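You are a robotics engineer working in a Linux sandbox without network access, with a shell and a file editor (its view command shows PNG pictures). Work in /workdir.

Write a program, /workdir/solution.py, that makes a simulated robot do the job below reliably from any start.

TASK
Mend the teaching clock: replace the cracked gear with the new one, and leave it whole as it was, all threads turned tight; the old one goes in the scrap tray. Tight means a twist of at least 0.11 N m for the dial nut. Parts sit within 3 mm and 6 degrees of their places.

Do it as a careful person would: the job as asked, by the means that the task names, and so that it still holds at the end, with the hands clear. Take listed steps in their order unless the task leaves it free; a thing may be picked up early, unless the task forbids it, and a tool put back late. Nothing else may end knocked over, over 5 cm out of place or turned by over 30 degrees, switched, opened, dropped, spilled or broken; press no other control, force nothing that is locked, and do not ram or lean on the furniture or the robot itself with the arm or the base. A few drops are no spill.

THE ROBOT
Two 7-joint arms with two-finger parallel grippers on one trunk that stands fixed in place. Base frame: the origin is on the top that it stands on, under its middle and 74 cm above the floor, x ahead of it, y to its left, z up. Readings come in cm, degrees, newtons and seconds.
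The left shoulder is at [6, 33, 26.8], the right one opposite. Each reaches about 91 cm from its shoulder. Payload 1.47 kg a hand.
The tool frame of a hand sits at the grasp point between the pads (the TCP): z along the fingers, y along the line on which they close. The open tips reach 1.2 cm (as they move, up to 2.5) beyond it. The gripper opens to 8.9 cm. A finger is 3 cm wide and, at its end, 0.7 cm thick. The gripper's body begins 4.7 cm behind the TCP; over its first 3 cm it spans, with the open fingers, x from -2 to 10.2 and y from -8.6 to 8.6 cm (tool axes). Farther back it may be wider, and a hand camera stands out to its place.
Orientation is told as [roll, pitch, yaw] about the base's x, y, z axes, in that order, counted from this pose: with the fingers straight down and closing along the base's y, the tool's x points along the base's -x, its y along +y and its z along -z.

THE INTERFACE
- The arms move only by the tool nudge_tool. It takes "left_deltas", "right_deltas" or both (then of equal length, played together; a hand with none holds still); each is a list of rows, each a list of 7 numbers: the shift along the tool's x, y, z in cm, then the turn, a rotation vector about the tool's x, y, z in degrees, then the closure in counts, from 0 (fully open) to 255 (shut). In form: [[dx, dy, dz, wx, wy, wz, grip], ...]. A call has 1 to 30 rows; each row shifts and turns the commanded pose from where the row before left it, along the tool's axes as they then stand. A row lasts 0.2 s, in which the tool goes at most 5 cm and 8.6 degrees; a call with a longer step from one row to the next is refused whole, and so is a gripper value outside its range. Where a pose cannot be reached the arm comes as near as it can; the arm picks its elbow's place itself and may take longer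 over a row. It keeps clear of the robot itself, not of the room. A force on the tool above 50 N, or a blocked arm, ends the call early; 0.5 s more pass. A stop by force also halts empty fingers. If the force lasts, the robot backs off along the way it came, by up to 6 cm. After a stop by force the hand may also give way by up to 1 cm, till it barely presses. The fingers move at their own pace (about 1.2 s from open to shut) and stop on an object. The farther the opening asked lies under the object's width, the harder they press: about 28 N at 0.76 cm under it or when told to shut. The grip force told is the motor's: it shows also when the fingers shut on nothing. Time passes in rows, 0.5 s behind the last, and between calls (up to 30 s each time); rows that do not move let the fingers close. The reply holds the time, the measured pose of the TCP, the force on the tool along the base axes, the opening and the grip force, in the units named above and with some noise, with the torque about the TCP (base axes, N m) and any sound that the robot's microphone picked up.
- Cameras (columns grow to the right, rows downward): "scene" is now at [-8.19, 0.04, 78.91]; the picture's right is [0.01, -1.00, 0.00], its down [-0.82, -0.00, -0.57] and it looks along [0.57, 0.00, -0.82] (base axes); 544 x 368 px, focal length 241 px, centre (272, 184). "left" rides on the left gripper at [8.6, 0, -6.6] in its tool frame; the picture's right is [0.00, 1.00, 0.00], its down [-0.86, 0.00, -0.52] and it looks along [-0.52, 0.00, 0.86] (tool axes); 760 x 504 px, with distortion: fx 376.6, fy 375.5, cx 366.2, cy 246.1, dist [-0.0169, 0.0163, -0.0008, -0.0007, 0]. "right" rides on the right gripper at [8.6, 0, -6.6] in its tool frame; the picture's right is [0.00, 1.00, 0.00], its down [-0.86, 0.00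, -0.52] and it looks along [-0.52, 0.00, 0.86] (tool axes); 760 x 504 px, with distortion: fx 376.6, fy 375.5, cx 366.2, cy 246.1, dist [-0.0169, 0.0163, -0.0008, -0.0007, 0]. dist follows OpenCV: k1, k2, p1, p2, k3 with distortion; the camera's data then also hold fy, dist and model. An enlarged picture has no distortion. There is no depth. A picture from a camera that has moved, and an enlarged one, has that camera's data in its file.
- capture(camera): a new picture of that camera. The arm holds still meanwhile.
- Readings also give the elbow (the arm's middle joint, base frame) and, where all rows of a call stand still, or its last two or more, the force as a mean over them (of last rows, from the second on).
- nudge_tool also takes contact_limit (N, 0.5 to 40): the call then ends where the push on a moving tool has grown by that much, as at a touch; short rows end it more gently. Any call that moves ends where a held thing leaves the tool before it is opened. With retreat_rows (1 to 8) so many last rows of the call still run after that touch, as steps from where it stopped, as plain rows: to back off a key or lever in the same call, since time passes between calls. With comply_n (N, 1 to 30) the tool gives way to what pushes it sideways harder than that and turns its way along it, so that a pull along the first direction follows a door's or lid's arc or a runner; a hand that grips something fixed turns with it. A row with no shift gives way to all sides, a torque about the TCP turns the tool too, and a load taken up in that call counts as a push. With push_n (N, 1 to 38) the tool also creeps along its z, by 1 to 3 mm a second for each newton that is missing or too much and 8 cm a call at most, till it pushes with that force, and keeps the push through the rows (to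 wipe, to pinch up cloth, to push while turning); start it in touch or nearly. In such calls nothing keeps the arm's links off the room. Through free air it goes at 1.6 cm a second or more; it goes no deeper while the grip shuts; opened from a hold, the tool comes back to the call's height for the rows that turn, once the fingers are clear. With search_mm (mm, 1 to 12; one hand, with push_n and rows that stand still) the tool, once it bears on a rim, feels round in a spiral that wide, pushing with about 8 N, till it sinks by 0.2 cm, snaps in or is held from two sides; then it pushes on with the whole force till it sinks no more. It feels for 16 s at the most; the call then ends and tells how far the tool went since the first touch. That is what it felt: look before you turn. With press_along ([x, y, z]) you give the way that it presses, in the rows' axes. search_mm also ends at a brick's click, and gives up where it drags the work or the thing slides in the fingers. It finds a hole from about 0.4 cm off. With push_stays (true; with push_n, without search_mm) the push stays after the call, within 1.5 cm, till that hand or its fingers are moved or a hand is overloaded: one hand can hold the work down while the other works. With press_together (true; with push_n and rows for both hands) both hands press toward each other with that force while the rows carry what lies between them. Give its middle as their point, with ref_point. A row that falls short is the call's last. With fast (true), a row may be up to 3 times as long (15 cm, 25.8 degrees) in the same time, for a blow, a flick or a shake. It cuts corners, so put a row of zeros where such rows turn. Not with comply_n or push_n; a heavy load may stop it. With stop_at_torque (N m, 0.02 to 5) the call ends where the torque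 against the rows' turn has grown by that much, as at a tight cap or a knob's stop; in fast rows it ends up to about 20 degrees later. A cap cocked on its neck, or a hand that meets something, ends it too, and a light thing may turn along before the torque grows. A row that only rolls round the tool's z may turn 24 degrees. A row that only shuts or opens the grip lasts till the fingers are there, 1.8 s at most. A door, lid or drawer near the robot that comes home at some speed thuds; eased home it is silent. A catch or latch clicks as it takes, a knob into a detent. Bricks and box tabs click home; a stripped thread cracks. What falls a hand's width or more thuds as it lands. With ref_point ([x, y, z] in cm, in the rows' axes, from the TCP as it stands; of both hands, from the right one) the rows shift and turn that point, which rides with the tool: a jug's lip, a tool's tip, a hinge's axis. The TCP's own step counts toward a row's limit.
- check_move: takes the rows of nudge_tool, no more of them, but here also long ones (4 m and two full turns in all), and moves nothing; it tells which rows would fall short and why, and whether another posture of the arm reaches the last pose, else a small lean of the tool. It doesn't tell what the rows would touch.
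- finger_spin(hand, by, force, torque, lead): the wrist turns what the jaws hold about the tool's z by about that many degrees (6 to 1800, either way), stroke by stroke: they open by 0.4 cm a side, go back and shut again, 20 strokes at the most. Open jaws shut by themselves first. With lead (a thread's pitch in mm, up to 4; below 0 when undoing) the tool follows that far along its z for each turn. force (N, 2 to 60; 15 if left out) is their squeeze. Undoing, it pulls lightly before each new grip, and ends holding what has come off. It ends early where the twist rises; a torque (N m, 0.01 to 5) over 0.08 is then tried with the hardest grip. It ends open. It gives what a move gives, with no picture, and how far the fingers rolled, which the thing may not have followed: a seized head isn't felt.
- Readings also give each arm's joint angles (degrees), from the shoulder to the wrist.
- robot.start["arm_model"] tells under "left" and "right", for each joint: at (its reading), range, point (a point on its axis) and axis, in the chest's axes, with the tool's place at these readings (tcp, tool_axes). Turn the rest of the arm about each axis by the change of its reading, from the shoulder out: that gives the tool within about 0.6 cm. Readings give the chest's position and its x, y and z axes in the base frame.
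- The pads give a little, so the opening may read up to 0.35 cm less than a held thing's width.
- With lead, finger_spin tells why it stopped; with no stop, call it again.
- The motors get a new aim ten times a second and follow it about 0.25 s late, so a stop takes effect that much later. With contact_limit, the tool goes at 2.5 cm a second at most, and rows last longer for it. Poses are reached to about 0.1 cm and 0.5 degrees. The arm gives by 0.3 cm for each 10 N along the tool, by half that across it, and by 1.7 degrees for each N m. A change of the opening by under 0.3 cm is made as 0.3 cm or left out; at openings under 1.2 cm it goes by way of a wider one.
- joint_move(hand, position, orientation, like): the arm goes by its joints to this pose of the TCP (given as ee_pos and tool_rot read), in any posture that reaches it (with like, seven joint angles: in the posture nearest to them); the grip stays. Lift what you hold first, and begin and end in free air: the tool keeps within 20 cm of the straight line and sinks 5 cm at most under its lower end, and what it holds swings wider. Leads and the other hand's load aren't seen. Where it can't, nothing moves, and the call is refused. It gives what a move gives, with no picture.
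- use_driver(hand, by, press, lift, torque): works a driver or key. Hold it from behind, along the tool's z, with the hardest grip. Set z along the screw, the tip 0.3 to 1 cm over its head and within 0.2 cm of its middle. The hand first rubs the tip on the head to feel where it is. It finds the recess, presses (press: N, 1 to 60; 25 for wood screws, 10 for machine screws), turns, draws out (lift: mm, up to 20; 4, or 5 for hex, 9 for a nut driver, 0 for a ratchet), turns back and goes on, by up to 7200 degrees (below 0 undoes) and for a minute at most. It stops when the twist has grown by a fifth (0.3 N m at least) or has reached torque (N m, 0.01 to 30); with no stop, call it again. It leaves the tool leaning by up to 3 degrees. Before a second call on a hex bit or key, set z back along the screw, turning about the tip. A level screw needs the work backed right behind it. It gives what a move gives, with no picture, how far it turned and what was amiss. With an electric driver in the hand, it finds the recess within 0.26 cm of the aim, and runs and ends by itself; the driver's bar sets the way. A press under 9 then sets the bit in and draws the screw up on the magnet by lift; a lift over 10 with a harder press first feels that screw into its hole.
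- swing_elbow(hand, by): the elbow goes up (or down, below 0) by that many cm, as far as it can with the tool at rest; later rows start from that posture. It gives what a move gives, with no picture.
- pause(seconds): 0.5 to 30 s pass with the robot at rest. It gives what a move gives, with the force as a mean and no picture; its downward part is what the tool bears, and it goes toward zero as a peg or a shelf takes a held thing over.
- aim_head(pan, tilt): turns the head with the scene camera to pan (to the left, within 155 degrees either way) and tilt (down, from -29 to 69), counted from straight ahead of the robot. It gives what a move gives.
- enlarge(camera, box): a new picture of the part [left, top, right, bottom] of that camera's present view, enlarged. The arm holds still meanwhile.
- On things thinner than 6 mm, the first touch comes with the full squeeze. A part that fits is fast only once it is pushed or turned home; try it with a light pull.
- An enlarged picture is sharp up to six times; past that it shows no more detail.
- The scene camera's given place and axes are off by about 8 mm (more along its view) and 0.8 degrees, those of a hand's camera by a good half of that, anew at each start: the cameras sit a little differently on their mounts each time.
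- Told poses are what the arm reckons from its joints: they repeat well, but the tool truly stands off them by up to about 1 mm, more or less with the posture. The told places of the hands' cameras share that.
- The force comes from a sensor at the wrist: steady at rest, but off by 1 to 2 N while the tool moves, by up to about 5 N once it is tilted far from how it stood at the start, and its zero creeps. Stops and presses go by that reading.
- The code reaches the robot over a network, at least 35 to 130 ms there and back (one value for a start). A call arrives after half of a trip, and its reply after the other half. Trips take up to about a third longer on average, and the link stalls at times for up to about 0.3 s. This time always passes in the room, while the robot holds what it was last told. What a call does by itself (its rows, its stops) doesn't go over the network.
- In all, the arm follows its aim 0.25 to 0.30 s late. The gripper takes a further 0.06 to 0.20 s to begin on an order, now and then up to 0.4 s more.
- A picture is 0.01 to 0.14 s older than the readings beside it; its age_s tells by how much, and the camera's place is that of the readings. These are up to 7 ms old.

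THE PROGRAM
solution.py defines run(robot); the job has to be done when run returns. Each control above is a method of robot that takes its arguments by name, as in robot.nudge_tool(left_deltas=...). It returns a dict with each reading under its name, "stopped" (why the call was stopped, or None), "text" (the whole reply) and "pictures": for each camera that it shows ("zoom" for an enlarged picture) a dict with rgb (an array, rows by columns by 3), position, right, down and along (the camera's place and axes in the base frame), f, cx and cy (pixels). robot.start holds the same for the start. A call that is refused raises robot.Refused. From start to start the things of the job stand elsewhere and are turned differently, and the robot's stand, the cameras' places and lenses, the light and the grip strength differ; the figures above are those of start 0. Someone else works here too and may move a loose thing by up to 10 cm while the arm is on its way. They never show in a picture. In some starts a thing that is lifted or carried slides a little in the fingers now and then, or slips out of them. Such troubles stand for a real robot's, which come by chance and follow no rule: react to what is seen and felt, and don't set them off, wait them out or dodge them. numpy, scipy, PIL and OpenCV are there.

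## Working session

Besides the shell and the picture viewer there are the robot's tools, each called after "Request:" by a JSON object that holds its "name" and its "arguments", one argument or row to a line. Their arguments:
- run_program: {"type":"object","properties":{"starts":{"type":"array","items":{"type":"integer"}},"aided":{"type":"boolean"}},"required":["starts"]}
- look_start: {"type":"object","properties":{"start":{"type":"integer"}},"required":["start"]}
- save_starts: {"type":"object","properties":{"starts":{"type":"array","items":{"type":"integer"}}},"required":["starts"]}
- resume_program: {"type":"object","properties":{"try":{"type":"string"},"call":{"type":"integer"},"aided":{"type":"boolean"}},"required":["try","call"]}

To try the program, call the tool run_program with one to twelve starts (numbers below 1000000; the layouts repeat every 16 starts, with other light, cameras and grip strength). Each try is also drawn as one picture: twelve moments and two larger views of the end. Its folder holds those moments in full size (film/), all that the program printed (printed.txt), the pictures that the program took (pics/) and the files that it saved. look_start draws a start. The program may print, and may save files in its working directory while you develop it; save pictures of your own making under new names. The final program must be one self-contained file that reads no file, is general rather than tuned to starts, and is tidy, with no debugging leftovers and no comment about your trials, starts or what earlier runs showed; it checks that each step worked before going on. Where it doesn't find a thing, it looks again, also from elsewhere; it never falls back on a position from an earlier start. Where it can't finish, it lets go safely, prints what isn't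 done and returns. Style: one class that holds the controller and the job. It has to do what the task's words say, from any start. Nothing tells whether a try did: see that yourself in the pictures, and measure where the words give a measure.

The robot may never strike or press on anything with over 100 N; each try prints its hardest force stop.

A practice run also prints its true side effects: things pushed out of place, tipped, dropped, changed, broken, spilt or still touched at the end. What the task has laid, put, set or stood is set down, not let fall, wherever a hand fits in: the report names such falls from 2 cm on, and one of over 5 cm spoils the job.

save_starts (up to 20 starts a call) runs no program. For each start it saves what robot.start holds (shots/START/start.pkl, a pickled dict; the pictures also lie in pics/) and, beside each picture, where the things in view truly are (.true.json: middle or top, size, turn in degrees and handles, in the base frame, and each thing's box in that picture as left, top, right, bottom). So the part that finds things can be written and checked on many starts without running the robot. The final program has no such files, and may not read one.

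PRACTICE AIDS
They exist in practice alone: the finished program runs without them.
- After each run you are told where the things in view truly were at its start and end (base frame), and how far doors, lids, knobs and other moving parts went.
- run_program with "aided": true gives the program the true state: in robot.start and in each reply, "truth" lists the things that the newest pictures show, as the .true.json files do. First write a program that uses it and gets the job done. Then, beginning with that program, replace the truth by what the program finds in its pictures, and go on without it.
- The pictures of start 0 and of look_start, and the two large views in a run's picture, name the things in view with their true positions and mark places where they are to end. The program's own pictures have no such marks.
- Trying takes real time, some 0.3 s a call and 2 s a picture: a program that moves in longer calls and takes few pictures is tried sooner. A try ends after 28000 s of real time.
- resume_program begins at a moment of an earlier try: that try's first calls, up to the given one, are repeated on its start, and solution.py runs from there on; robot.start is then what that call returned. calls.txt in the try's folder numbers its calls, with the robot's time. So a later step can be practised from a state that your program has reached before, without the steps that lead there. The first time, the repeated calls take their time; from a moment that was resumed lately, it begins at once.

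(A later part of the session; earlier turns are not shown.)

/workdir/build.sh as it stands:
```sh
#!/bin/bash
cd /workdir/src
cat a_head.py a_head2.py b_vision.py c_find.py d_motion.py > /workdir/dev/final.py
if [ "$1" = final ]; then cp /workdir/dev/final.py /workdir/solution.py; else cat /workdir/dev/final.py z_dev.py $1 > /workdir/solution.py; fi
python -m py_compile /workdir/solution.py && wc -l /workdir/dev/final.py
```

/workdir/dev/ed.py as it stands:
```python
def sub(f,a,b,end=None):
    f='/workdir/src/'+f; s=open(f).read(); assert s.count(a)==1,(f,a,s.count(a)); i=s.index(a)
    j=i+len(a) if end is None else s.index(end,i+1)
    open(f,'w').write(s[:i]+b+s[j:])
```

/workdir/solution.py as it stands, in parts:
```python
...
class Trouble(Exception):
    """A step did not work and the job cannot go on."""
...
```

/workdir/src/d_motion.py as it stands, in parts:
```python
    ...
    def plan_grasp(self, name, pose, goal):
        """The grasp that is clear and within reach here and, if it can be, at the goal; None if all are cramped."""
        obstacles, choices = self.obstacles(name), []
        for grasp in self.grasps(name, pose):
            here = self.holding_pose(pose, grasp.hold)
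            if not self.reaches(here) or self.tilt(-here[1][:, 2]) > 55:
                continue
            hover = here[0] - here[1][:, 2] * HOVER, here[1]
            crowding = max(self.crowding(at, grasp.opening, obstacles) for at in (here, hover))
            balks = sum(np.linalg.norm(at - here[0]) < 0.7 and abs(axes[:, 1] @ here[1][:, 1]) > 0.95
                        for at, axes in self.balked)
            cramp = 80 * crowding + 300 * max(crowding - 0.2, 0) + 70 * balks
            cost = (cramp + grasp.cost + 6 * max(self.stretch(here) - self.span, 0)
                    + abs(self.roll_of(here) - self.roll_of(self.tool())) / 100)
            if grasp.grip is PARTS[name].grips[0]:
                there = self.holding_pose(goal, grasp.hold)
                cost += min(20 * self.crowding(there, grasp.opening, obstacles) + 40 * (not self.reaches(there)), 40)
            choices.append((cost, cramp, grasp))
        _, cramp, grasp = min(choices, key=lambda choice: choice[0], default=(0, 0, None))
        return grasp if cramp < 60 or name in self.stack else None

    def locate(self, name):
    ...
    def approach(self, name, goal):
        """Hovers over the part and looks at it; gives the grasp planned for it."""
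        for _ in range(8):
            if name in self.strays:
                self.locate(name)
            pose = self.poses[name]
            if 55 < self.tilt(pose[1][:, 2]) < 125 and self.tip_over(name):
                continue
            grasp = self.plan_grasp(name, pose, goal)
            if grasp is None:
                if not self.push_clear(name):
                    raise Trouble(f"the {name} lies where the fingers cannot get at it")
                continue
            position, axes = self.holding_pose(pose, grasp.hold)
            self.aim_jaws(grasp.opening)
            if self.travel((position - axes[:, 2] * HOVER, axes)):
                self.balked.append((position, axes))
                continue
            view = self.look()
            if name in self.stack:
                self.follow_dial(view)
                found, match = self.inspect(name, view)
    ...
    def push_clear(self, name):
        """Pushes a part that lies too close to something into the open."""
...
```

```bash
cd /workdir; cat src/z_dev.py dev/xplace.py dev/xdrop.py dev/n31.py dev/n0.py dev/sm.sh dev/lg.sh
```

```text
# ---- development tracing (not part of the final program)
import pickle as _pickle, time as _time, traceback as _tb, functools as _ft
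_LOG = open("log.txt", "w"); _STATES = {}; _VIEWS = []; _DEPTH = [0]; _N = [0]
def _fmt(m, x):
    if isinstance(x, tuple) and len(x) == 2 and isinstance(x[1], np.ndarray) and x[1].shape == (3, 3) and np.linalg.norm(x[0]) < 6: return "hold" + str(np.round(x[0], 2)) + str(np.round(Rotation.from_matrix(x[1]).as_euler("xyz", degrees=True)))
    if isinstance(x, tuple) and len(x) == 2 and isinstance(x[1], np.ndarray) and x[1].shape == (3, 3):
        if m.dial is None: return str(np.round(x[0], 2))
        e = Rotation.from_matrix(m.turn(-UP * m.dial[2]) @ x[1]).as_euler("xyz", degrees=True)
        return "<%.2f %.2f %.2f|%.1f %.1f %.1f>" % (*m.in_clock(x[0]), *e)
    if isinstance(x, (tuple, list)): return "(" + ",".join(_fmt(m, y) for y in x[:4]) + ")"
    if isinstance(x, np.ndarray): return str(np.round(x, 2)) if x.size < 7 else "arr"
    if isinstance(x, (float, np.floating)): return "%.2f" % x
    if isinstance(x, SimpleNamespace) and hasattr(x, "grip"): return "grasp(r%d w%.1f %s c%.0f o%.1f %s)" % (x.grip.roll, x.grip.width, x.grip.spot, x.cost, x.opening, _fmt(m, x.hold))
    if isinstance(x, SimpleNamespace): return "v%s" % getattr(x, "n", "")
    return str(x)
def _say(*a): print(" " * _DEPTH[0], *a, sep="", file=_LOG, flush=True)
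def _trace(name, big):
    f = getattr(ClockMender, name)
    @_ft.wraps(f)
    def g(m, *a, **k):
        head = "%s(%s)" % (name, ",".join(_fmt(m, x) for x in a))
        if name in ("put_away", "put_on", "note_loss"): _STATES[_N[0]] = _pickle.dumps({a: b for a, b in m.__dict__.items() if a not in ("robot", "state", "taken") and not callable(b)})
        if big: _say("> t=%.0f #%d " % (m.state["t"], _N[0]), head); _DEPTH[0] += 1
        try: r = f(m, *a, **k)
        except Exception as e:
            if big: _DEPTH[0] -= 1
            _say("! ", name, " ", repr(e)); raise
        if big: _DEPTH[0] -= 1
        extra = ""
        if name == "check_hold": extra = " hold %s %s at %s" % (np.round(m.hold[0], 2), np.round(Rotation.from_matrix(m.hold[1] @ np.diag([1., -1, -1])).as_rotvec(degrees=True), 1), _fmt(m, m.held_pose()))
        if name in ("follow_dial", "calibrate", "find_clock"): extra = " dial %s" % np.round(m.dial, 2) + (" mount %s" % np.round(m.mount, 2) if name == "calibrate" else "")
        if name == "tighten": extra = " twist %.3f" % m.twist
        if name == "check_clock": extra = " misfits %s" % m.misfits
        if r is not None or extra: _say("= ", name if big else head, " ", _fmt(m, r), extra)
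        return r
    setattr(ClockMender, name, g)
for _n in "find_clock choose_arm survey search locate approach close_on lift lower park scrap check_clock line_up slide_on unscrew screw_on tighten put_away put_on note_loss note_block withdraw turn_over tip_over push_clear true_up offer pinch take_back".split():
    if hasattr(ClockMender, _n): _trace(_n, True)
for _n in "calibrate find_tray follow_dial look_for any_pose check_hold free_place nut_is_free".split(): _trace(_n, False)
_call = ClockMender.call
def _traced_call(m, control, **k):
    _N[0] += 1
    r = _call(m, control, **k); h = m.hand
    if control not in ("capture", "enlarge", "check_move"):
        rows = k.get(h + "_deltas", []); opts = {a: b for a, b in k.items() if "deltas" not in a and a not in ("position", "orientation", "like", "hand")}
        snd = r["text"].split("sound")[-1][:60].replace("\n", " ") if "sound" in r["text"] else ""
        _say(". #%d t=%.1f n%d %s %s roll %.0f F%s Mz %.2f op %.2f q%s %s %s" % (_N[0], r["t"], len(rows), "".join("%s=%s" % (a[:4], b) for a, b in opts.items()), _fmt(m, m.tool()), m.roll_of(m.tool()),
             m.reading("wrist_force"), m.reading("moment")[2], m.reading("opening"), h[0] + ",".join("%.0f" % q for q in m.reading("joint angles")), ("STOP " + r["stopped"].split("): ")[-1][:38]) if r["stopped"] else "", snd))
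    return r
ClockMender.call = _traced_call
_view_of = ClockMender.view_of
def _traced_view(m, picture, on_hand):
    v = _view_of(m, picture, on_hand); v.n = len(_VIEWS)
    _VIEWS.append(dict(picture=picture, on_hand=on_hand, tool=v.tool, opening=v.opening, dial=m.dial, mount=m.mount, white=m.white, held=m.held, hold=m.hold, truth=m.state.get("truth"), call=_N[0], hand=m.hand))
    return v
ClockMender.view_of = _traced_view
def run(robot):
    t0 = _time.time()
    try: (globals().get("dev_main") or (lambda r: ClockMender(r).mend()))(robot)
    except Exception: _say(_tb.format_exc()); print(_tb.format_exc()[-600:])
    _say("wall %.0f" % (_time.time() - t0)); _pickle.dump(_VIEWS, open("log.pkl", "wb")); _pickle.dump(_STATES, open("states.pkl", "wb"))
# dev: put parts down in awkward ways, to exercise the recovery
def dev_main(robot):
    m = ClockMender(robot); m.find_clock(); m.choose_arm(); m.survey()
    m.find_clock = m.choose_arm = m.survey = lambda: None
    D = {0: (46.6, -6), 1: (49.4, -5.8), 2: (51.1, -21.6), 6: (42.2, -10.2), 7: (49.1, -20), 10: (50.2, -23.8), 4: (51.9, -20.4), 8: (44.9, 2.2), 3: (40.2, 2.2)}
    lay = min(D, key=lambda k: np.hypot(*(m.dial[:2] - D[k])))
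    todo = {0: "minute-rim-drag", 1: "nut-rim-drag", 2: "nut-side-flip", 6: "minute-rim-drag", 7: "minute-side", 10: "nut-side minute-side-wrong", 4: "nut-side-flip", 8: "minute-rim-drag"}[lay].split()
    _say("VARIANT ", todo)
    def on_side(name):
        g = m.approach(name, m.poses[name]); pose = m.poses[name]
        grip = PARTS[name].grips[0] if name == NUT else PARTS[name].grips[2]._replace(spot=(0, 0, 0.5))
        hs = range(0, 360, 15) if name == NUT else (90, 270)
        best = min((m.grasp(grip, h, -12, 0, 1.0) for h in hs), key=lambda g: abs(m.roll_of(m.holding_pose(pose, g.hold))))
        here = m.holding_pose(pose, best.hold); m.travel((here[0] - here[1][:, 2] * 2.8, here[1]))
        assert m.close_on(name, best); m.lift()
        spot = m.on_clock(24, 1, 0)
        up = m.rolled(spot + UP * 13, 0); m.travel(up)
        axes = up[1] @ m.turn([0, 64, 0]); axes = axes if axes[2, 0] > 0 else up[1] @ m.turn([0, -64, 0])
        m.move((spot + UP * 12 - axes[:, 2] * 2.5, axes)); m.move((spot + UP * 4.2 - axes[:, 2] * 2.5, axes)); m.shift(-UP * 3, 0.2, contact_limit=3)
        _say("SIDE ", _fmt(m, m.held_pose())); pose = m.held_pose(); m.let_go(back=5); m.shift(UP * 8); m.move(m.rolled(m.tool()[0] + UP * 3, 0))
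        m.poses[name] = pose; m.strays.add(name); return pose
    def at_rim(name):
        m.take(name, m.seat(name)); r = DIAL_RADIUS + PARTS[name].discs[0][0] - 0.1
        goal = (m.on_clock(-r * .8, -r * .6, 2.9), m.held_pose()[1]) if name == NUT else (m.on_clock(r, -1.5, 2.9), m.seat(name)[1])
        m.travel(m.holding_pose(goal, m.hold)); m.let_go(); m.poses[name] = goal; m.strays.add(name)
    m.put_away(NUT)
    for name, key in ((NUT, "nut"), (MINUTE, "minute")):
        for t in todo:
            if not t.startswith(key): continue
            if name == MINUTE: m.put_away(MINUTE)
            if "side" in t:
                was = on_side(name)
                if "flip" in t or "wrong" in t:
                    m.locate(name); p, a = m.poses[name]
                    if a[:, 2] @ was[1][:, 2] > 0: p, a = p + a[:, 2] * 1.1, a @ m.turn([0, 180, 0])
                    m.poses[MINUTE if name == MINUTE else "x"] = m.poses[name]; m.poses.pop("x", None)
                    way = m.unit(-a[:, 2] * [1, 1, 0]); start = p + a[:, 2] * 0.55 - way * 2.25 + UP * (0.6 * PARTS[name].discs[0][0] + TIP)
                    pose = min(((start, m.facing(m.bearing(way) + h)) for h in (90, -90)), key=lambda q: abs(m.roll_of(q)))
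                    m.aim_jaws(0); m.travel(pose); m.shift(way * 2.4, 0.2, contact_limit=4); m.shift(-way * 0.5); m.rise(); m.strays.add(name); _say("FLIPPED")
            else:
                at_rim(name)
                if "drag" in t: m.locate(name); m.push_clear(name)
            m.put_away(name)
    if not any("flip" in t for t in todo): m.withdraw(); return
    m.put_on(NUT); print("misfits", m.misfits, m.twist); m.withdraw()
# dev: let go of parts at random moments after lift-off, to exercise the recovery
def dev_main(robot):
    rng = np.random.default_rng(int(abs(np.sum(robot.start["left_ee_pos"]) + np.sum(robot.start["right_ee_pos"])) * 1000))
    st = dict(n=0, left=None, per={})
    lift, call = ClockMender.lift, ClockMender.call
    def lift2(m):
        st["left"] = None
        p = {NUT: 0.4, MINUTE: 0.6}.get(m.held, 0.12)
        if st["n"] < 5 and st["per"].get(m.held, 0) < 3 and rng.random() < p:
            st["left"] = int(rng.integers(6, 15)) if m.held in m.stack else int(rng.integers(4, 13))
        return lift(m)
    def call2(m, control, **k):
        key = m.hand + "_deltas"
        if st["left"] is not None and control == "nudge_tool" and m.held:
            rows = k[key]
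            if st["left"] < len(rows):
                rows = rows[:st["left"] + 3]
                g = int(np.interp(m.reading("opening") + 1.0, [0, 1.2, 2.28, 3.29, 5.4, 8.88], [255, 220, 190, 160, 100, 0]))
                for row in rows[max(st["left"] - 2, 0):]: row[6] = g
                k[key] = rows + [[0] * 6 + [g]] * 2; st["left"] = None; m.grip[m.hand] = g
                call(m, control, **k); _say("DROPPED ", m.held); st["n"] += 1; st["per"][m.held] = st["per"].get(m.held, 0) + 1
                raise Slipped("dev drop")
            st["left"] -= len(rows)
        elif control == "capture": st["left"] = None
        return call(m, control, **k)
    ClockMender.lift, ClockMender.call = lift2, call2
    ClockMender(robot).mend()
from n0 import *
def pose(m,x,y,z,r,p,w): return m.on_clock(x,y,z), m.turn(S.UP*m.dial[2])@Rot.from_euler('xyz',[r,p,w],degrees=True).as_matrix()
for run,n,p,stack,v in (('021_start66',S.MINUTE,(12.49,-2.5,1.9,180,4,93),2,12),('021_start69',S.MINUTE,(-11.85,-6.96,2,179,4,96),2,12),('021_start69',S.NUT,(-13,0,.8,0,0,96),2,12),('021_start69',S.NUT,(3,2.5,4.3,0,0,96),3,12),('021_start69',S.NUT,(5,0,2.8,0,0,96),3,12),('021_start69',S.NUT,(0,5,2.8,0,0,96),3,12)):
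    m=V(run); sts=pickle.load(open(f'/workdir/runs/{run}/states.pkl','rb'))
    m.v(v); k=sorted(sts)[1]; m.__dict__.update(pickle.loads(sts[k])); m.stack=m.stack[:stack]; m.poses[n]=P=pose(m,*p)
    m.travel=lambda p:print('  travel',m.f(p)); m.shift=lambda o,*a,**k:print('  shift',(o@m.turn(S.UP*m.dial[2])).round(1)); m.rise=lambda:0
    g=m.plan_grasp(n,P,m.seat(n)); print(p, g and (g.grip[:3],g.cost)); t0=time.time(); print(m.push_clear(n),time.time()-t0)
from u import *
import sys,time,types
S=types.ModuleType('S'); exec(open('/workdir/dev/final.py').read(),S.__dict__)
class V(S.ClockMender):
    def __init__(s,run):
        s.L=load(run); st=int(run.split('start')[1])%16
        S.ClockMender.__init__(s,types.SimpleNamespace(start=pickle.load(open(f'/workdir/shots/{st}/start.pkl','rb'))))
    def tool(s): return s._t
    def reading(s,k): return s._o
    def v(s,i):
        l=s.L[i]; s._t=l['tool']; s._o=l['opening']; s.dial=l['dial']; s.mount=l['mount']; s.white=l['white']; s.hand=l['hand']
        return s.view_of(l['picture'],l['on_hand'])
    def f(s,x):
        e=Rot.from_matrix(s.turn(-S.UP*s.dial[2])@x[1]).as_euler('xyz',degrees=True)
        return "<%.2f %.2f %.2f|%.0f %.1f %.0f>"%(*s.in_clock(x[0]),*e)
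    def tr(s,i,n):
        t=[t for t in (s.L[i]['truth'] or []) if t['name']==n and 'centre' in t]
        return t[0] if t else None
    def draw(s,v,n,pose,col=(255,255,0),im=None):
        im=v.rgb.astype(np.uint8).copy() if im is None else im
        r,c=np.mgrid[:im.shape[0],:im.shape[1]].reshape(2,-1); o,d=s.rays(v,np.c_[c,r].astype(float))
        m=(s.outline_gap(n,pose,o,d)<0).reshape(im.shape[:2]).astype(np.uint8)
        im[(cv2.dilate(m,np.ones((3,3)))-m)>0]=col; return im
#!/bin/bash
# summary of a run's logs
for d in /workdir/runs/$1_start*; do f=$d/log.txt
echo "$(basename $d): $(grep -c '> .*search(' $f) search, $(grep -c '> .*turn_over' $f) flip, $(grep -c '> .*tip_over' $f) tip, $(grep -c 'sear=' $f) spiral, $(grep '^> ' $f | sed 's/.*#[0-9]* //; s/put_away/-/; s/put_on/+/; s/ hand//; s/dial //; s/ gear//; s/[()]//g' | tail -n +4 | tr '\n' ' ') $(grep -o 'twist .*' $f | tr '\n' ' ') $(grep wall $f)"
grep '^! \|Traceback' $f | cut -c1-150; done
#!/bin/bash
# steps (no calls) of a log from a pattern on:  lg.sh 019_start48 DROPPED [lines]
grep -v "^ *\. #\|follow_dial\|dev drop" /workdir/runs/$1/log.txt | awk "/$2/,0" | sed 's/,(0.[0-9.,]*))/)/; s/((v[^=]*v))) / /' | cut -c1-170 | head -${3:-40}
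```

```bash
cd /workdir/src; cat > /tmp/e1.py <<'EOF'
from ed import sub
sub('d_motion.py','''        """The grasp that is clear and within reach here and, if it can be, at the goal; None if all are cramped."""''',
'''        """The grasp that is clear and within reach here and, if it can be, at the goal; and whether it is cramped."""''')
sub('d_motion.py','''        _, cramp, grasp = min(choices, key=lambda choice: choice[0], default=(0, 0, None))
        return grasp if cramp < 60 or name in self.stack else None
''','''        _, cramp, grasp = min(choices, key=lambda choice: choice[0], default=(0, np.inf, None))
        return grasp, cramp > 60
''')
sub('d_motion.py','''            grasp = self.plan_grasp(name, pose, goal)
            if grasp is None:
                if not self.push_clear(name):
                    raise Trouble(f"the {name} lies where the fingers cannot get at it")
                continue
''','''            grasp, cramped = self.plan_grasp(name, pose, goal)
            if cramped and name not in self.stack and self.push_clear(name):
                continue
            if grasp is None:
                raise Trouble(f"the {name} lies where the fingers cannot get at it")
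''')
EOF
PYTHONPATH=../dev python /tmp/e1.py; cd ..; ./build.sh /workdir/dev/xplace.py; grep -n "plan_grasp" solution.py
```

```text
1500 /workdir/dev/final.py
907:    def plan_grasp(self, name, pose, goal):
946:            grasp, cramped = self.plan_grasp(name, pose, goal)
```

Request:
{"name": "run_program", "arguments": {
  "starts": [0,1,2,4,6,7,8,10],
  "aided": true
}}

```text
start 0: the program ran to its end; ended at 248 s after 162 calls; force stops 0; side effects: none; picture: runs/023_start0/film.png
truly, at the start (base frame, cm): teaching clock dial middle [46.6, -6.0, 4.5], turned 41.0 degrees; new gear middle [65.2, 0.8, 1.9], turned 41.0 degrees; hour hand middle [47.7, -5.1, 4.9], turned 41.0 degrees; minute hand middle [43.9, -2.9, 6.3], turned 131.0 degrees; dial nut middle [46.6, -6.0, 7.8], turned 41.0 degrees; cracked gear middle [49.3, -9.2, 3.9], turned 41.0 degrees; scrap tray top [23.2, -15.6, 1.2], turned 41.0 degrees; leaflet middle [21.7, 22.1, 13.3], turned 51.0 degrees; clock lesson board middle [46.6, -6.0, 0.9], turned 41.0 degrees
truly, at the end (base frame, cm): teaching clock dial middle [46.5, -6.0, 4.5], turned 41.0 degrees; new gear middle [65.1, 0.8, 1.9], turned 41.0 degrees; hour hand middle [47.6, -5.1, 4.9], turned 41.0 degrees; minute hand middle [55.3, 9.1, 1.3], turned 131.0 degrees; dial nut middle [36.0, -18.4, 1.4], turned -138.0 degrees; cracked gear middle [49.3, -9.2, 3.9], turned 41.0 degrees; scrap tray top [23.2, -15.6, 1.2], turned 41.0 degrees; clock lesson board middle [46.6, -6.0, 0.9], turned 41.0 degrees; scrap tray middle [23.2, -15.6, 1.9], turned 41.0 degrees; leaflet middle [21.7, 22.1, 13.3], turned 51.0 degrees

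start 1: the program ran to its end; ended at 203 s after 124 calls; force stops 0; side effects: none; picture: runs/023_start1/film.png
truly, at the start (base frame, cm): teaching clock dial middle [49.4, -5.8, 4.5], turned 91.0 degrees; new gear middle [56.0, 12.8, 1.9], turned 91.0 degrees; hour hand middle [49.3, -4.3, 4.9], turned 91.0 degrees; minute hand middle [45.3, -5.9, 6.3], turned -179.0 degrees; dial nut middle [49.4, -5.8, 7.8], turned 91.0 degrees; cracked gear middle [53.6, -5.7, 3.9], turned 91.0 degrees; scrap tray top [41.8, -29.9, 1.2], turned 91.0 degrees; scrap tray middle [41.8, -29.9, 1.9], turned 91.0 degrees; leaflet middle [20.8, 0.8, 13.3], turned 91.0 degrees; clock lesson board middle [49.4, -5.8, 0.9], turned 91.0 degrees
truly, at the end (base frame, cm): teaching clock dial middle [49.3, -5.8, 4.5], turned 91.0 degrees; new gear middle [56.0, 12.8, 1.9], turned 91.0 degrees; hour hand middle [49.3, -4.4, 4.9], turned 91.0 degrees; minute hand middle [45.3, -5.9, 6.2], turned -179.0 degrees; dial nut middle [54.5, -21.2, 1.4], turned -100.0 degrees; cracked gear middle [53.5, -5.7, 3.9], turned 91.0 degrees; scrap tray top [41.8, -29.9, 1.2], turned 91.0 degrees; scrap tray middle [41.8, -29.9, 1.9], turned 91.0 degrees; clock lesson board middle [49.3, -5.8, 0.9], turned 91.0 degrees; leaflet middle [20.8, 0.8, 13.3], turned 91.0 degrees

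start 2: the program ran to its end; ended at 375 s after 231 calls; force stops 0; side effects: none; picture: runs/023_start2/film.png
truly, at the start (base frame, cm): teaching clock dial middle [51.1, -21.6, 4.5], turned -1.0 degrees; new gear middle [69.5, -28.9, 1.9], turned -1.0 degrees; hour hand middle [52.5, -21.7, 4.9], turned -1.0 degrees; minute hand middle [51.2, -17.6, 6.3], turned 89.0 degrees; dial nut middle [51.1, -21.6, 7.8], turned -1.0 degrees; cracked gear middle [51.0, -25.8, 3.9], turned -1.0 degrees; scrap tray top [27.2, -13.3, 1.2], turned -1.0 degrees; leaflet middle [34.2, 11.7, 13.3], turned -8.0 degrees; clock lesson board middle [51.1, -21.6, 0.9], turned -1.0 degrees; scrap tray middle [27.2, -13.3, 1.9], turned -1.0 degrees
truly, at the end (base frame, cm): teaching clock dial middle [51.0, -21.7, 4.5], turned -1.0 degrees; new gear middle [69.5, -28.9, 1.9], turned -1.0 degrees; hour hand middle [52.5, -21.7, 4.9], turned -1.0 degrees; minute hand middle [51.1, -17.6, 6.3], turned 88.0 degrees; dial nut middle [51.0, -21.7, 7.8], turned -81.0 degrees; cracked gear middle [51.0, -25.9, 3.9], turned -1.0 degrees; scrap tray top [27.2, -13.3, 1.2], turned -1.0 degrees; clock lesson board middle [51.1, -21.6, 0.9], turned -1.0 degrees; scrap tray middle [27.2, -13.3, 1.9], turned -1.0 degrees; leaflet middle [34.2, 11.7, 13.3], turned -8.0 degrees
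misfits set() 0.28

start 4: the program ran to its end; ended at 423 s after 255 calls; force stops 0; side effects: none; picture: runs/023_start4/film.png
truly, at the start (base frame, cm): teaching clock dial middle [51.9, -20.4, 4.5], turned 4.0 degrees; new gear middle [70.8, -26.1, 1.9], turned 4.0 degrees; hour hand middle [53.3, -20.3, 4.9], turned 4.0 degrees; minute hand middle [51.6, -16.3, 6.3], turned 94.0 degrees; dial nut middle [51.9, -20.4, 7.8], turned 4.0 degrees; cracked gear middle [52.2, -24.6, 3.9], turned 4.0 degrees; scrap tray top [27.4, -14.0, 1.2], turned 4.0 degrees; leaflet middle [37.6, 9.8, 13.3], turned -3.0 degrees; scrap tray middle [27.4, -14.0, 1.9], turned 4.0 degrees; clock lesson board middle [51.9, -20.4, 0.9], turned 4.0 degrees
truly, at the end (base frame, cm): teaching clock dial middle [51.9, -20.4, 4.5], turned 4.0 degrees; new gear middle [70.9, -26.1, 1.9], turned 4.0 degrees; hour hand middle [53.3, -20.2, 4.9], turned 6.0 degrees; minute hand middle [51.5, -16.3, 6.3], turned 95.0 degrees; dial nut middle [51.9, -20.4, 7.8], turned -41.0 degrees; cracked gear middle [52.2, -24.6, 3.9], turned 4.0 degrees; scrap tray top [27.4, -14.0, 1.2], turned 4.0 degrees; clock lesson board middle [51.9, -20.4, 0.9], turned 4.0 degrees; scrap tray middle [27.4, -14.0, 1.9], turned 4.0 degrees; leaflet middle [37.6, 9.8, 13.3], turned -3.0 degrees
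misfits set() 0.19999999999999998

start 6: the program ran to its end; ended at 279 s after 181 calls; force stops 0; side effects: none; picture: runs/023_start6/film.png
truly, at the start (base frame, cm): teaching clock dial middle [42.2, -10.2, 4.5], turned 44.0 degrees; new gear middle [60.4, -2.3, 1.9], turned 44.0 degrees; hour hand middle [43.3, -9.2, 4.9], turned 44.0 degrees; minute hand middle [39.4, -7.3, 6.3], turned 134.0 degrees; dial nut middle [42.2, -10.2, 7.8], turned 44.0 degrees; cracked gear middle [45.2, -13.2, 3.9], turned 44.0 degrees; scrap tray top [19.5, -21.2, 1.2], turned 44.0 degrees; clock lesson board middle [42.2, -10.2, 0.9], turned 44.0 degrees; leaflet middle [22.7, 19.6, 13.3], turned 62.0 degrees; scrap tray middle [19.5, -21.2, 1.9], turned 44.0 degrees
truly, at the end (base frame, cm): teaching clock dial middle [42.2, -10.2, 4.5], turned 44.0 degrees; new gear middle [60.4, -2.3, 1.9], turned 44.0 degrees; hour hand middle [43.2, -9.2, 4.9], turned 44.0 degrees; minute hand middle [50.0, 5.4, 1.3], turned 134.0 degrees; dial nut middle [38.9, -26.2, 1.4], turned -158.0 degrees; cracked gear middle [45.1, -13.2, 3.9], turned 44.0 degrees; scrap tray top [19.5, -21.2, 1.2], turned 44.0 degrees; clock lesson board middle [42.2, -10.2, 0.9], turned 44.0 degrees; leaflet middle [22.7, 19.6, 13.3], turned 62.0 degrees; scrap tray middle [19.5, -21.2, 1.9], turned 44.0 degrees

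start 7: the program ran to its end; ended at 172 s after 107 calls; force stops 0; side effects: none; picture: runs/023_start7/film.png
truly, at the start (base frame, cm): teaching clock dial middle [49.1, -20.0, 4.5], turned 7.0 degrees; new gear middle [68.3, -24.9, 1.9], turned 7.0 degrees; hour hand middle [50.6, -19.9, 4.9], turned 7.0 degrees; minute hand middle [48.7, -16.0, 6.3], turned 97.0 degrees; dial nut middle [49.1, -20.0, 7.8], turned 7.0 degrees; cracked gear middle [49.6, -24.2, 3.9], turned 7.0 degrees; scrap tray top [24.4, -14.8, 1.2], turned 7.0 degrees; clock lesson board middle [49.1, -20.0, 0.9], turned 7.0 degrees; leaflet middle [35.2, 15.7, 13.3], turned -11.0 degrees; scrap tray middle [24.4, -14.8, 1.9], turned 7.0 degrees
truly, at the end (base frame, cm): teaching clock dial middle [49.1, -20.0, 4.5], turned 7.0 degrees; new gear middle [68.3, -24.9, 1.9], turned 7.0 degrees; hour hand middle [50.5, -19.9, 4.9], turned 7.0 degrees; minute hand middle [65.2, -13.0, 1.3], turned 89.0 degrees; dial nut middle [36.8, -30.6, 1.4], turned -176.0 degrees; cracked gear middle [49.6, -24.2, 3.9], turned 7.0 degrees; scrap tray top [24.4, -14.8, 1.2], turned 7.0 degrees; clock lesson board middle [49.1, -20.0, 0.9], turned 7.0 degrees; leaflet middle [35.2, 15.7, 13.3], turned -11.0 degrees; scrap tray middle [24.4, -14.8, 1.9], turned 7.0 degrees
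p, **options)
           ~~~~~~~~~^^^^^^^^^^^^^^^^^^^^^^^^^^^^^^^^^^^^^^^^^^^^
  File "solution.py", line 656, in move
    return self.play([[*(shift / count) @ a, *Rotation.from_matrix(a.T @ b).as_rotvec(degrees=True)]
           ~~~~~~~~~^^^^^^^^^^^^^^^^^^^^^^^^^^^^^^^^^^^^^^^^^^^^^^^^^^^^^^^^^^^^^^^^^^^^^^^^^^^^^^^^
                      for a, b in zip(way, way[1:])], **options)
                      ^^^^^^^^^^^^^^^^^^^^^^^^^^^^^^^^^^^^^^^^^^
  File "solution.py", line 639, in play
    raise Slipped("a part slipped out of the fingers")
<run_path>.Slipped: a part slipped out of the fingers

start 8: the program ran to its end; ended at 158 s after 104 calls; force stops 0; side effects: none; picture: runs/023_start8/film.png
truly, at the start (base frame, cm): teaching clock dial middle [44.9, 2.2, 4.5], turned 49.0 degrees; new gear middle [62.2, 11.7, 1.9], turned 49.0 degrees; hour hand middle [45.8, 3.3, 4.9], turned 49.0 degrees; minute hand middle [41.8, 4.8, 6.3], turned 139.0 degrees; dial nut middle [44.9, 2.2, 7.8], turned 49.0 degrees; cracked gear middle [48.1, -0.6, 3.9], turned 49.0 degrees; scrap tray top [23.2, -10.9, 1.2], turned 49.0 degrees; leaflet middle [28.5, 30.5, 13.3], turned 46.0 degrees; clock lesson board middle [44.9, 2.2, 0.9], turned 49.0 degrees; scrap tray middle [23.2, -10.9, 1.9], turned 49.0 degrees
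truly, at the end (base frame, cm): teaching clock dial middle [44.8, 2.2, 4.5], turned 49.0 degrees; new gear middle [62.2, 11.7, 1.9], turned 49.0 degrees; hour hand middle [45.8, 3.3, 4.9], turned 49.0 degrees; minute hand middle [52.9, 16.6, 1.3], turned 132.0 degrees; dial nut middle [35.8, -11.3, 1.4], turned -151.0 degrees; cracked gear middle [48.0, -0.6, 3.9], turned 49.0 degrees; scrap tray top [23.2, -10.9, 1.2], turned 49.0 degrees; clock lesson board middle [44.9, 2.2, 0.9], turned 49.0 degrees; leaflet middle [28.5, 30.5, 13.3], turned 46.0 degrees; scrap tray middle [23.2, -10.9, 1.9], turned 49.0 degrees
p, **options)
           ~~~~~~~~~^^^^^^^^^^^^^^^^^^^^^^^^^^^^^^^^^^^^^^^^^^^^
  File "solution.py", line 656, in move
    return self.play([[*(shift / count) @ a, *Rotation.from_matrix(a.T @ b).as_rotvec(degrees=True)]
           ~~~~~~~~~^^^^^^^^^^^^^^^^^^^^^^^^^^^^^^^^^^^^^^^^^^^^^^^^^^^^^^^^^^^^^^^^^^^^^^^^^^^^^^^^
                      for a, b in zip(way, way[1:])], **options)
                      ^^^^^^^^^^^^^^^^^^^^^^^^^^^^^^^^^^^^^^^^^^
  File "solution.py", line 639, in play
    raise Slipped("a part slipped out of the fingers")
<run_path>.Slipped: a part slipped out of the fingers

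start 10: the program ran to its end; ended at 157 s after 94 calls; force stops 0; side effects: clock nut is still touched; clock base is still touched; picture: runs/023_start10/film.png
truly, at the start (base frame, cm): teaching clock dial middle [50.2, -23.8, 4.5], turned -3.0 degrees; new gear middle [68.3, -31.9, 1.9], turned -3.0 degrees; hour hand middle [51.6, -23.9, 4.9], turned -3.0 degrees; minute hand middle [50.4, -19.8, 6.3], turned 87.0 degrees; dial nut middle [50.2, -23.8, 7.8], turned -3.0 degrees; cracked gear middle [50.0, -28.0, 3.9], turned -3.0 degrees; scrap tray top [26.7, -14.4, 1.2], turned -3.0 degrees; leaflet middle [26.5, 12.6, 13.3], turned 1.0 degrees; scrap tray middle [26.7, -14.4, 1.9], turned -3.0 degrees; clock lesson board middle [50.2, -23.8, 0.9], turned -3.0 degrees
truly, at the end (base frame, cm): teaching clock dial middle [50.2, -23.8, 4.5], turned -3.0 degrees; new gear middle [68.3, -31.9, 1.9], turned -3.0 degrees; hour hand middle [51.6, -23.9, 4.9], turned -3.0 degrees; minute hand middle [50.4, -19.8, 6.2], turned 87.0 degrees; dial nut middle [74.4, -24.7, 3.8], turned 119.0 degrees; cracked gear middle [50.0, -28.0, 3.9], turned -3.0 degrees; scrap tray top [26.7, -14.4, 1.2], turned -3.0 degrees; clock lesson board middle [50.2, -23.8, 0.9], turned -3.0 degrees
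6, in move
    return self.play([[*(shift / count) @ a, *Rotation.from_matrix(a.T @ b).as_rotvec(degrees=True)]
           ~~~~~~~~~^^^^^^^^^^^^^^^^^^^^^^^^^^^^^^^^^^^^^^^^^^^^^^^^^^^^^^^^^^^^^^^^^^^^^^^^^^^^^^^^
                      for a, b in zip(way, way[1:])], **options)
                      ^^^^^^^^^^^^^^^^^^^^^^^^^^^^^^^^^^^^^^^^^^
  File "solution.py", line 641, in play
    raise Blocked(f"the arm was stopped: {stopped}")
<run_path>.Blocked: the arm was stopped: stopped in row 7 (right hand): the arm was blocked (hand on something outside); the commanded pose is now the measured one
```

```bash
cd /workdir; dev/sm.sh 023; for s in 0 1 2; do echo; echo == $s; dev/lg.sh 023_start$s VARIANT 60 | grep -v "look_for\|check_hold\|free_place"; done
```

```text
023_start0: 2 search, 0 flip, 0 tip, 0 spiral, -nut -minute approachminute,<0.00 0.00 5.98|0.0 0.0 90.0> close_onminute,graspr0 w2.2 0, 0, 0.25 c0 o3.6 hold[0.  0.  2.8][180.   0.   0.] lift locateminute push_clearminute -minute withdraw   wall 715
023_start1: 1 search, 0 flip, 0 tip, 0 spiral, -nut approachnut,<0.00 0.00 7.20|0.0 0.0 0.0> close_onnut,graspr0 w2.7 0, 0, 0.25 c0 o4.1 hold[0.  0.  2.8][180.   0.   0.] lift locatenut push_clearnut -nut withdraw   wall 594
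023_start10: 0 search, 0 flip, 0 tip, 0 spiral, -nut approachnut,<16.11 1.84 0.82|-1.0 0.5 158.2> close_onnut,graspr0 w2.7 0, 0, 0.25 c18 o3.7 hold[0.12 0.   3.1 ][ 174.  -10. -149.] lift   wall 480
Traceback (most recent call last):
023_start2: 2 search, 0 flip, 0 tip, 0 spiral, -nut approachnut,<-15.59 -4.06 0.86|-1.2 0.7 159.5> close_onnut,graspr0 w2.7 0, 0, 0.25 c18 o3.7 hold[0.12 0.   3.1 ][ 174.  -10. -149.] lift locatenut -nut +nut withdraw  twist 0.280  wall 1367
023_start4: 2 search, 0 flip, 0 tip, 0 spiral, -nut approachnut,<-16.13 -2.30 0.83|-1.0 0.4 157.3> close_onnut,graspr0 w2.7 0, 0, 0.25 c18 o3.7 hold[0.12 0.   3.1 ][ 174.  -10. -149.] lift locatenut -nut +nut withdraw  twist 0.010 twist 0.200  wall 1553
023_start6: 2 search, 0 flip, 0 tip, 0 spiral, -nut -minute approachminute,<0.00 0.00 5.98|0.0 0.0 90.0> close_onminute,graspr0 w2.2 0, 0, 0.25 c0 o3.6 hold[0.  0.  2.8][180.   0.   0.] lift locateminute push_clearminute -minute withdraw   wall 772
023_start7: 0 search, 0 flip, 0 tip, 0 spiral, -nut -minute approachminute,<16.71 1.39 0.82|-0.2 1.5 89.8> close_onminute,graspr0 w2.2 0, 0, 0.5 c60 o3.2 hold[0.17 0.   3.34][168.   0. -90.] lift   wall 530
! lift Slipped('a part slipped out of the fingers')
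Traceback (most recent call last):
023_start8: 0 search, 0 flip, 0 tip, 0 spiral, -nut -minute approachminute,<0.00 0.00 5.98|0.0 0.0 90.0> close_onminute,graspr0 w2.2 0, 0, 0.25 c4 o3.6 hold[0.  0.  2.8][180.   0. 180.] lift   wall 486
! lift Slipped('a part slipped out of the fingers')
Traceback (most recent call last):

== 0
VARIANT ['minute-rim-drag']
> t=20 #12 put_away(dial nut)
 > t=20 #12 unscrew()
  = nut_is_free() False
  = nut_is_free() False
  = nut_is_free() False
  = nut_is_free() False
  = nut_is_free() False
  = nut_is_free() False
  = nut_is_free() False
  = nut_is_free() True
  > t=113 #67 lift()
 > t=115 #69 park()
  > t=117 #72 lower(<-16.04 -2.42 0.80|0.0 0.0 137.9>)
  = lower True
> t=125 #79 put_away(minute hand)
 > t=125 #79 approach(minute hand,<16.55 1.63 0.80|0.0 0.0 90.0>)
 = approach grasp(r0 w2.2 (0, 0, 0.25) c0 o3.6 hold[0.  0.  2.8][180.   0.   0.])
 > t=130 #83 close_on(minute hand,grasp(r0 w2.2 (0, 0, 0.25) c0 o3.6 hold[0.  0.  2.8][180.   0.   0.]))
 = close_on True
 > t=134 #86 lift()
 > t=137 #88 park()
  > t=139 #91 lower(<16.50 1.61 0.80|0.0 0.0 90.0>)
  = lower True
> t=148 #98 approach(minute hand,<0.00 0.00 5.98|0.0 0.0 90.0>)
= approach grasp(r0 w2.2 (0, 0, 0.25) c0 o3.6 hold[0.  0.  2.8][180.   0.   0.])
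> t=153 #102 close_on(minute hand,grasp(r0 w2.2 (0, 0, 0.25) c0 o3.6 hold[0.  0.  2.8][180.   0.   0.]))
= close_on True
> t=157 #104 lift()
> t=166 #110 locate(minute hand)
 > t=166 #110 search(minute hand)
  = any_pose(minute hand, (<13.24 -1.85 0.80|0.0 0.0 94.1>,0.91)
 = search <13.24 -1.85 0.80|0.0 0.0 94.1>
> t=182 #122 push_clear(minute hand)
= push_clear True
> t=200 #128 put_away(minute hand)
 > t=200 #128 approach(minute hand,<16.50 1.61 0.80|0.0 0.0 90.0>)
  > t=200 #128 locate(minute hand)
   > t=200 #128 search(minute hand)
    = any_pose(minute hand, (<15.23 2.66 0.80|0.0 0.0 140.1>,0.88)
   = search <15.23 2.66 0.80|0.0 0.0 140.1>
 = approach grasp(r0 w2.2 (0, 0, 0.25) c0 o3.6 hold[0.  0.  2.8][180.   0.   0.])
 > t=225 #143 close_on(minute hand,grasp(r0 w2.2 (0, 0, 0.25) c0 o3.6 hold[0.  0.  2.8][180.   0.   0.]))
 = close_on True
 > t=229 #146 lift()
 > t=232 #148 park()

== 1
VARIANT ['nut-rim-drag']
> t=20 #12 put_away(dial nut)
 > t=20 #12 unscrew()
  = nut_is_free() False
  = nut_is_free() False
  = nut_is_free() False
  = nut_is_free() False
  = nut_is_free() False
  = nut_is_free() False
  = nut_is_free() False
  = nut_is_free() True
  > t=116 #65 lift()
 > t=118 #67 park()
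  > t=120 #70 lower(<-15.43 -4.96 0.80|0.0 0.0 76.4>)
  = lower True
> t=129 #77 approach(dial nut,<0.00 0.00 7.20|0.0 0.0 0.0>)
= approach grasp(r0 w2.7 (0, 0, 0.25) c0 o4.1 hold[0.  0.  2.8][180.   0.   0.])
> t=135 #81 close_on(dial nut,grasp(r0 w2.7 (0, 0, 0.25) c0 o4.1 hold[0.  0.  2.8][180.   0.   0.]))
= close_on True
> t=140 #84 lift()
> t=149 #90 locate(dial nut)
 > t=149 #90 search(dial nut)
  = any_pose(dial nut, (<-10.27 -6.85 1.83|50.2 0.0 -77.7>,0.93)
 = search <-10.27 -6.85 1.83|50.2 0.0 -77.7>
> t=167 #102 push_clear(dial nut)
= push_clear False
> t=167 #102 put_away(dial nut)
 > t=167 #102 approach(dial nut,<-15.43 -4.96 0.80|0.0 0.0 0.0>)
 = approach grasp(r0 w2.7 (0, 0, 0.25) c12 o4.1 hold[ 0.12 -0.    3.1 ][-168.    3.   75.])
 > t=179 #105 close_on(dial nut,grasp(r0 w2.7 (0, 0, 0.25) c12 o4.1 hold[ 0.12 -0.    3.1 ][-168.    3.   75.]))
 = close_on True
 > t=184 #108 lift()
 > t=186 #110 park()
  > t=189 #113 lower(<-15.43 -4.96 0.80|0.0 0.0 -77.6>)
  = lower True
> t=198 #120 withdraw()
wall 594

== 2
VARIANT ['nut-side-flip']
> t=19 #12 put_away(dial nut)
 > t=19 #12 unscrew()
  = nut_is_free() False
  = nut_is_free() False
  = nut_is_free() False
  = nut_is_free() False
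  = nut_is_free() False
  = nut_is_free() False
  = nut_is_free() False
  = nut_is_free() True
  > t=110 #65 lift()
 > t=112 #67 park()
  > t=115 #70 lower(<-15.71 -4.02 0.80|0.0 0.0 160.4>)
  = lower True
> t=123 #77 approach(dial nut,<-15.59 -4.06 0.86|-1.2 0.7 159.5>)
= approach grasp(r0 w2.7 (0, 0, 0.25) c0 o4.1 hold[0.  0.  2.8][180.   0.   0.])
> t=138 #84 close_on(dial nut,grasp(r0 w2.7 (0, 0, 0.25) c18 o3.7 hold[0.12 0.   3.1 ][ 174.  -10. -149.]))
= close_on True
> t=141 #86 lift()
SIDE <24.68 1.10 2.57|-63.7 56.8 123.5>
> t=160 #97 locate(dial nut)
 > t=160 #97 search(dial nut)
  = any_pose(dial nut, (<23.05 0.98 2.15|84.1 0.0 94.5>,0.88)
 = search <23.05 0.98 2.15|84.1 0.0 94.5>
FLIPPED
> t=190 #113 put_away(dial nut)
 > t=190 #113 approach(dial nut,<-15.71 -4.02 0.80|0.0 0.0 0.0>)
  > t=190 #113 locate(dial nut)
   > t=190 #113 search(dial nut)
    = any_pose(dial nut, (<21.54 0.81 0.80|0.0 0.0 -40.3>,0.94)
   = search <21.54 0.81 0.80|0.0 0.0 -40.3>
 = approach grasp(r0 w2.7 (0, 0, 0.25) c0 o4.1 hold[0.  0.  2.8][180.   0. -60.])
 > t=211 #127 close_on(dial nut,grasp(r0 w2.7 (0, 0, 0.25) c0 o4.1 hold[0.  0.  2.8][180.   0. -60.]))
 = close_on True
 > t=215 #130 lift()
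 > t=218 #132 park()
  > t=221 #135 lower(<-15.71 -4.02 0.80|0.0 0.0 -39.1>)
  = lower True
> t=229 #142 put_on(dial nut)
 > t=229 #142 approach(dial nut,<0.00 0.00 7.20|0.0 0.0 0.0>)
 = approach grasp(r0 w2.7 (0, 0, 0.25) c0 o4.1 hold[0.  0.  2.8][180.   0. -60.])
 > t=234 #146 close_on(dial nut,grasp(r0 w2.7 (0, 0, 0.25) c0 o4.1 hold[0.  0.  2.8][180.   0. -60.]))
 = close_on True
 > t=239 #149 lift()
 > t=241 #151 screw_on()
  > t=248 #153 line_up(arr)
```

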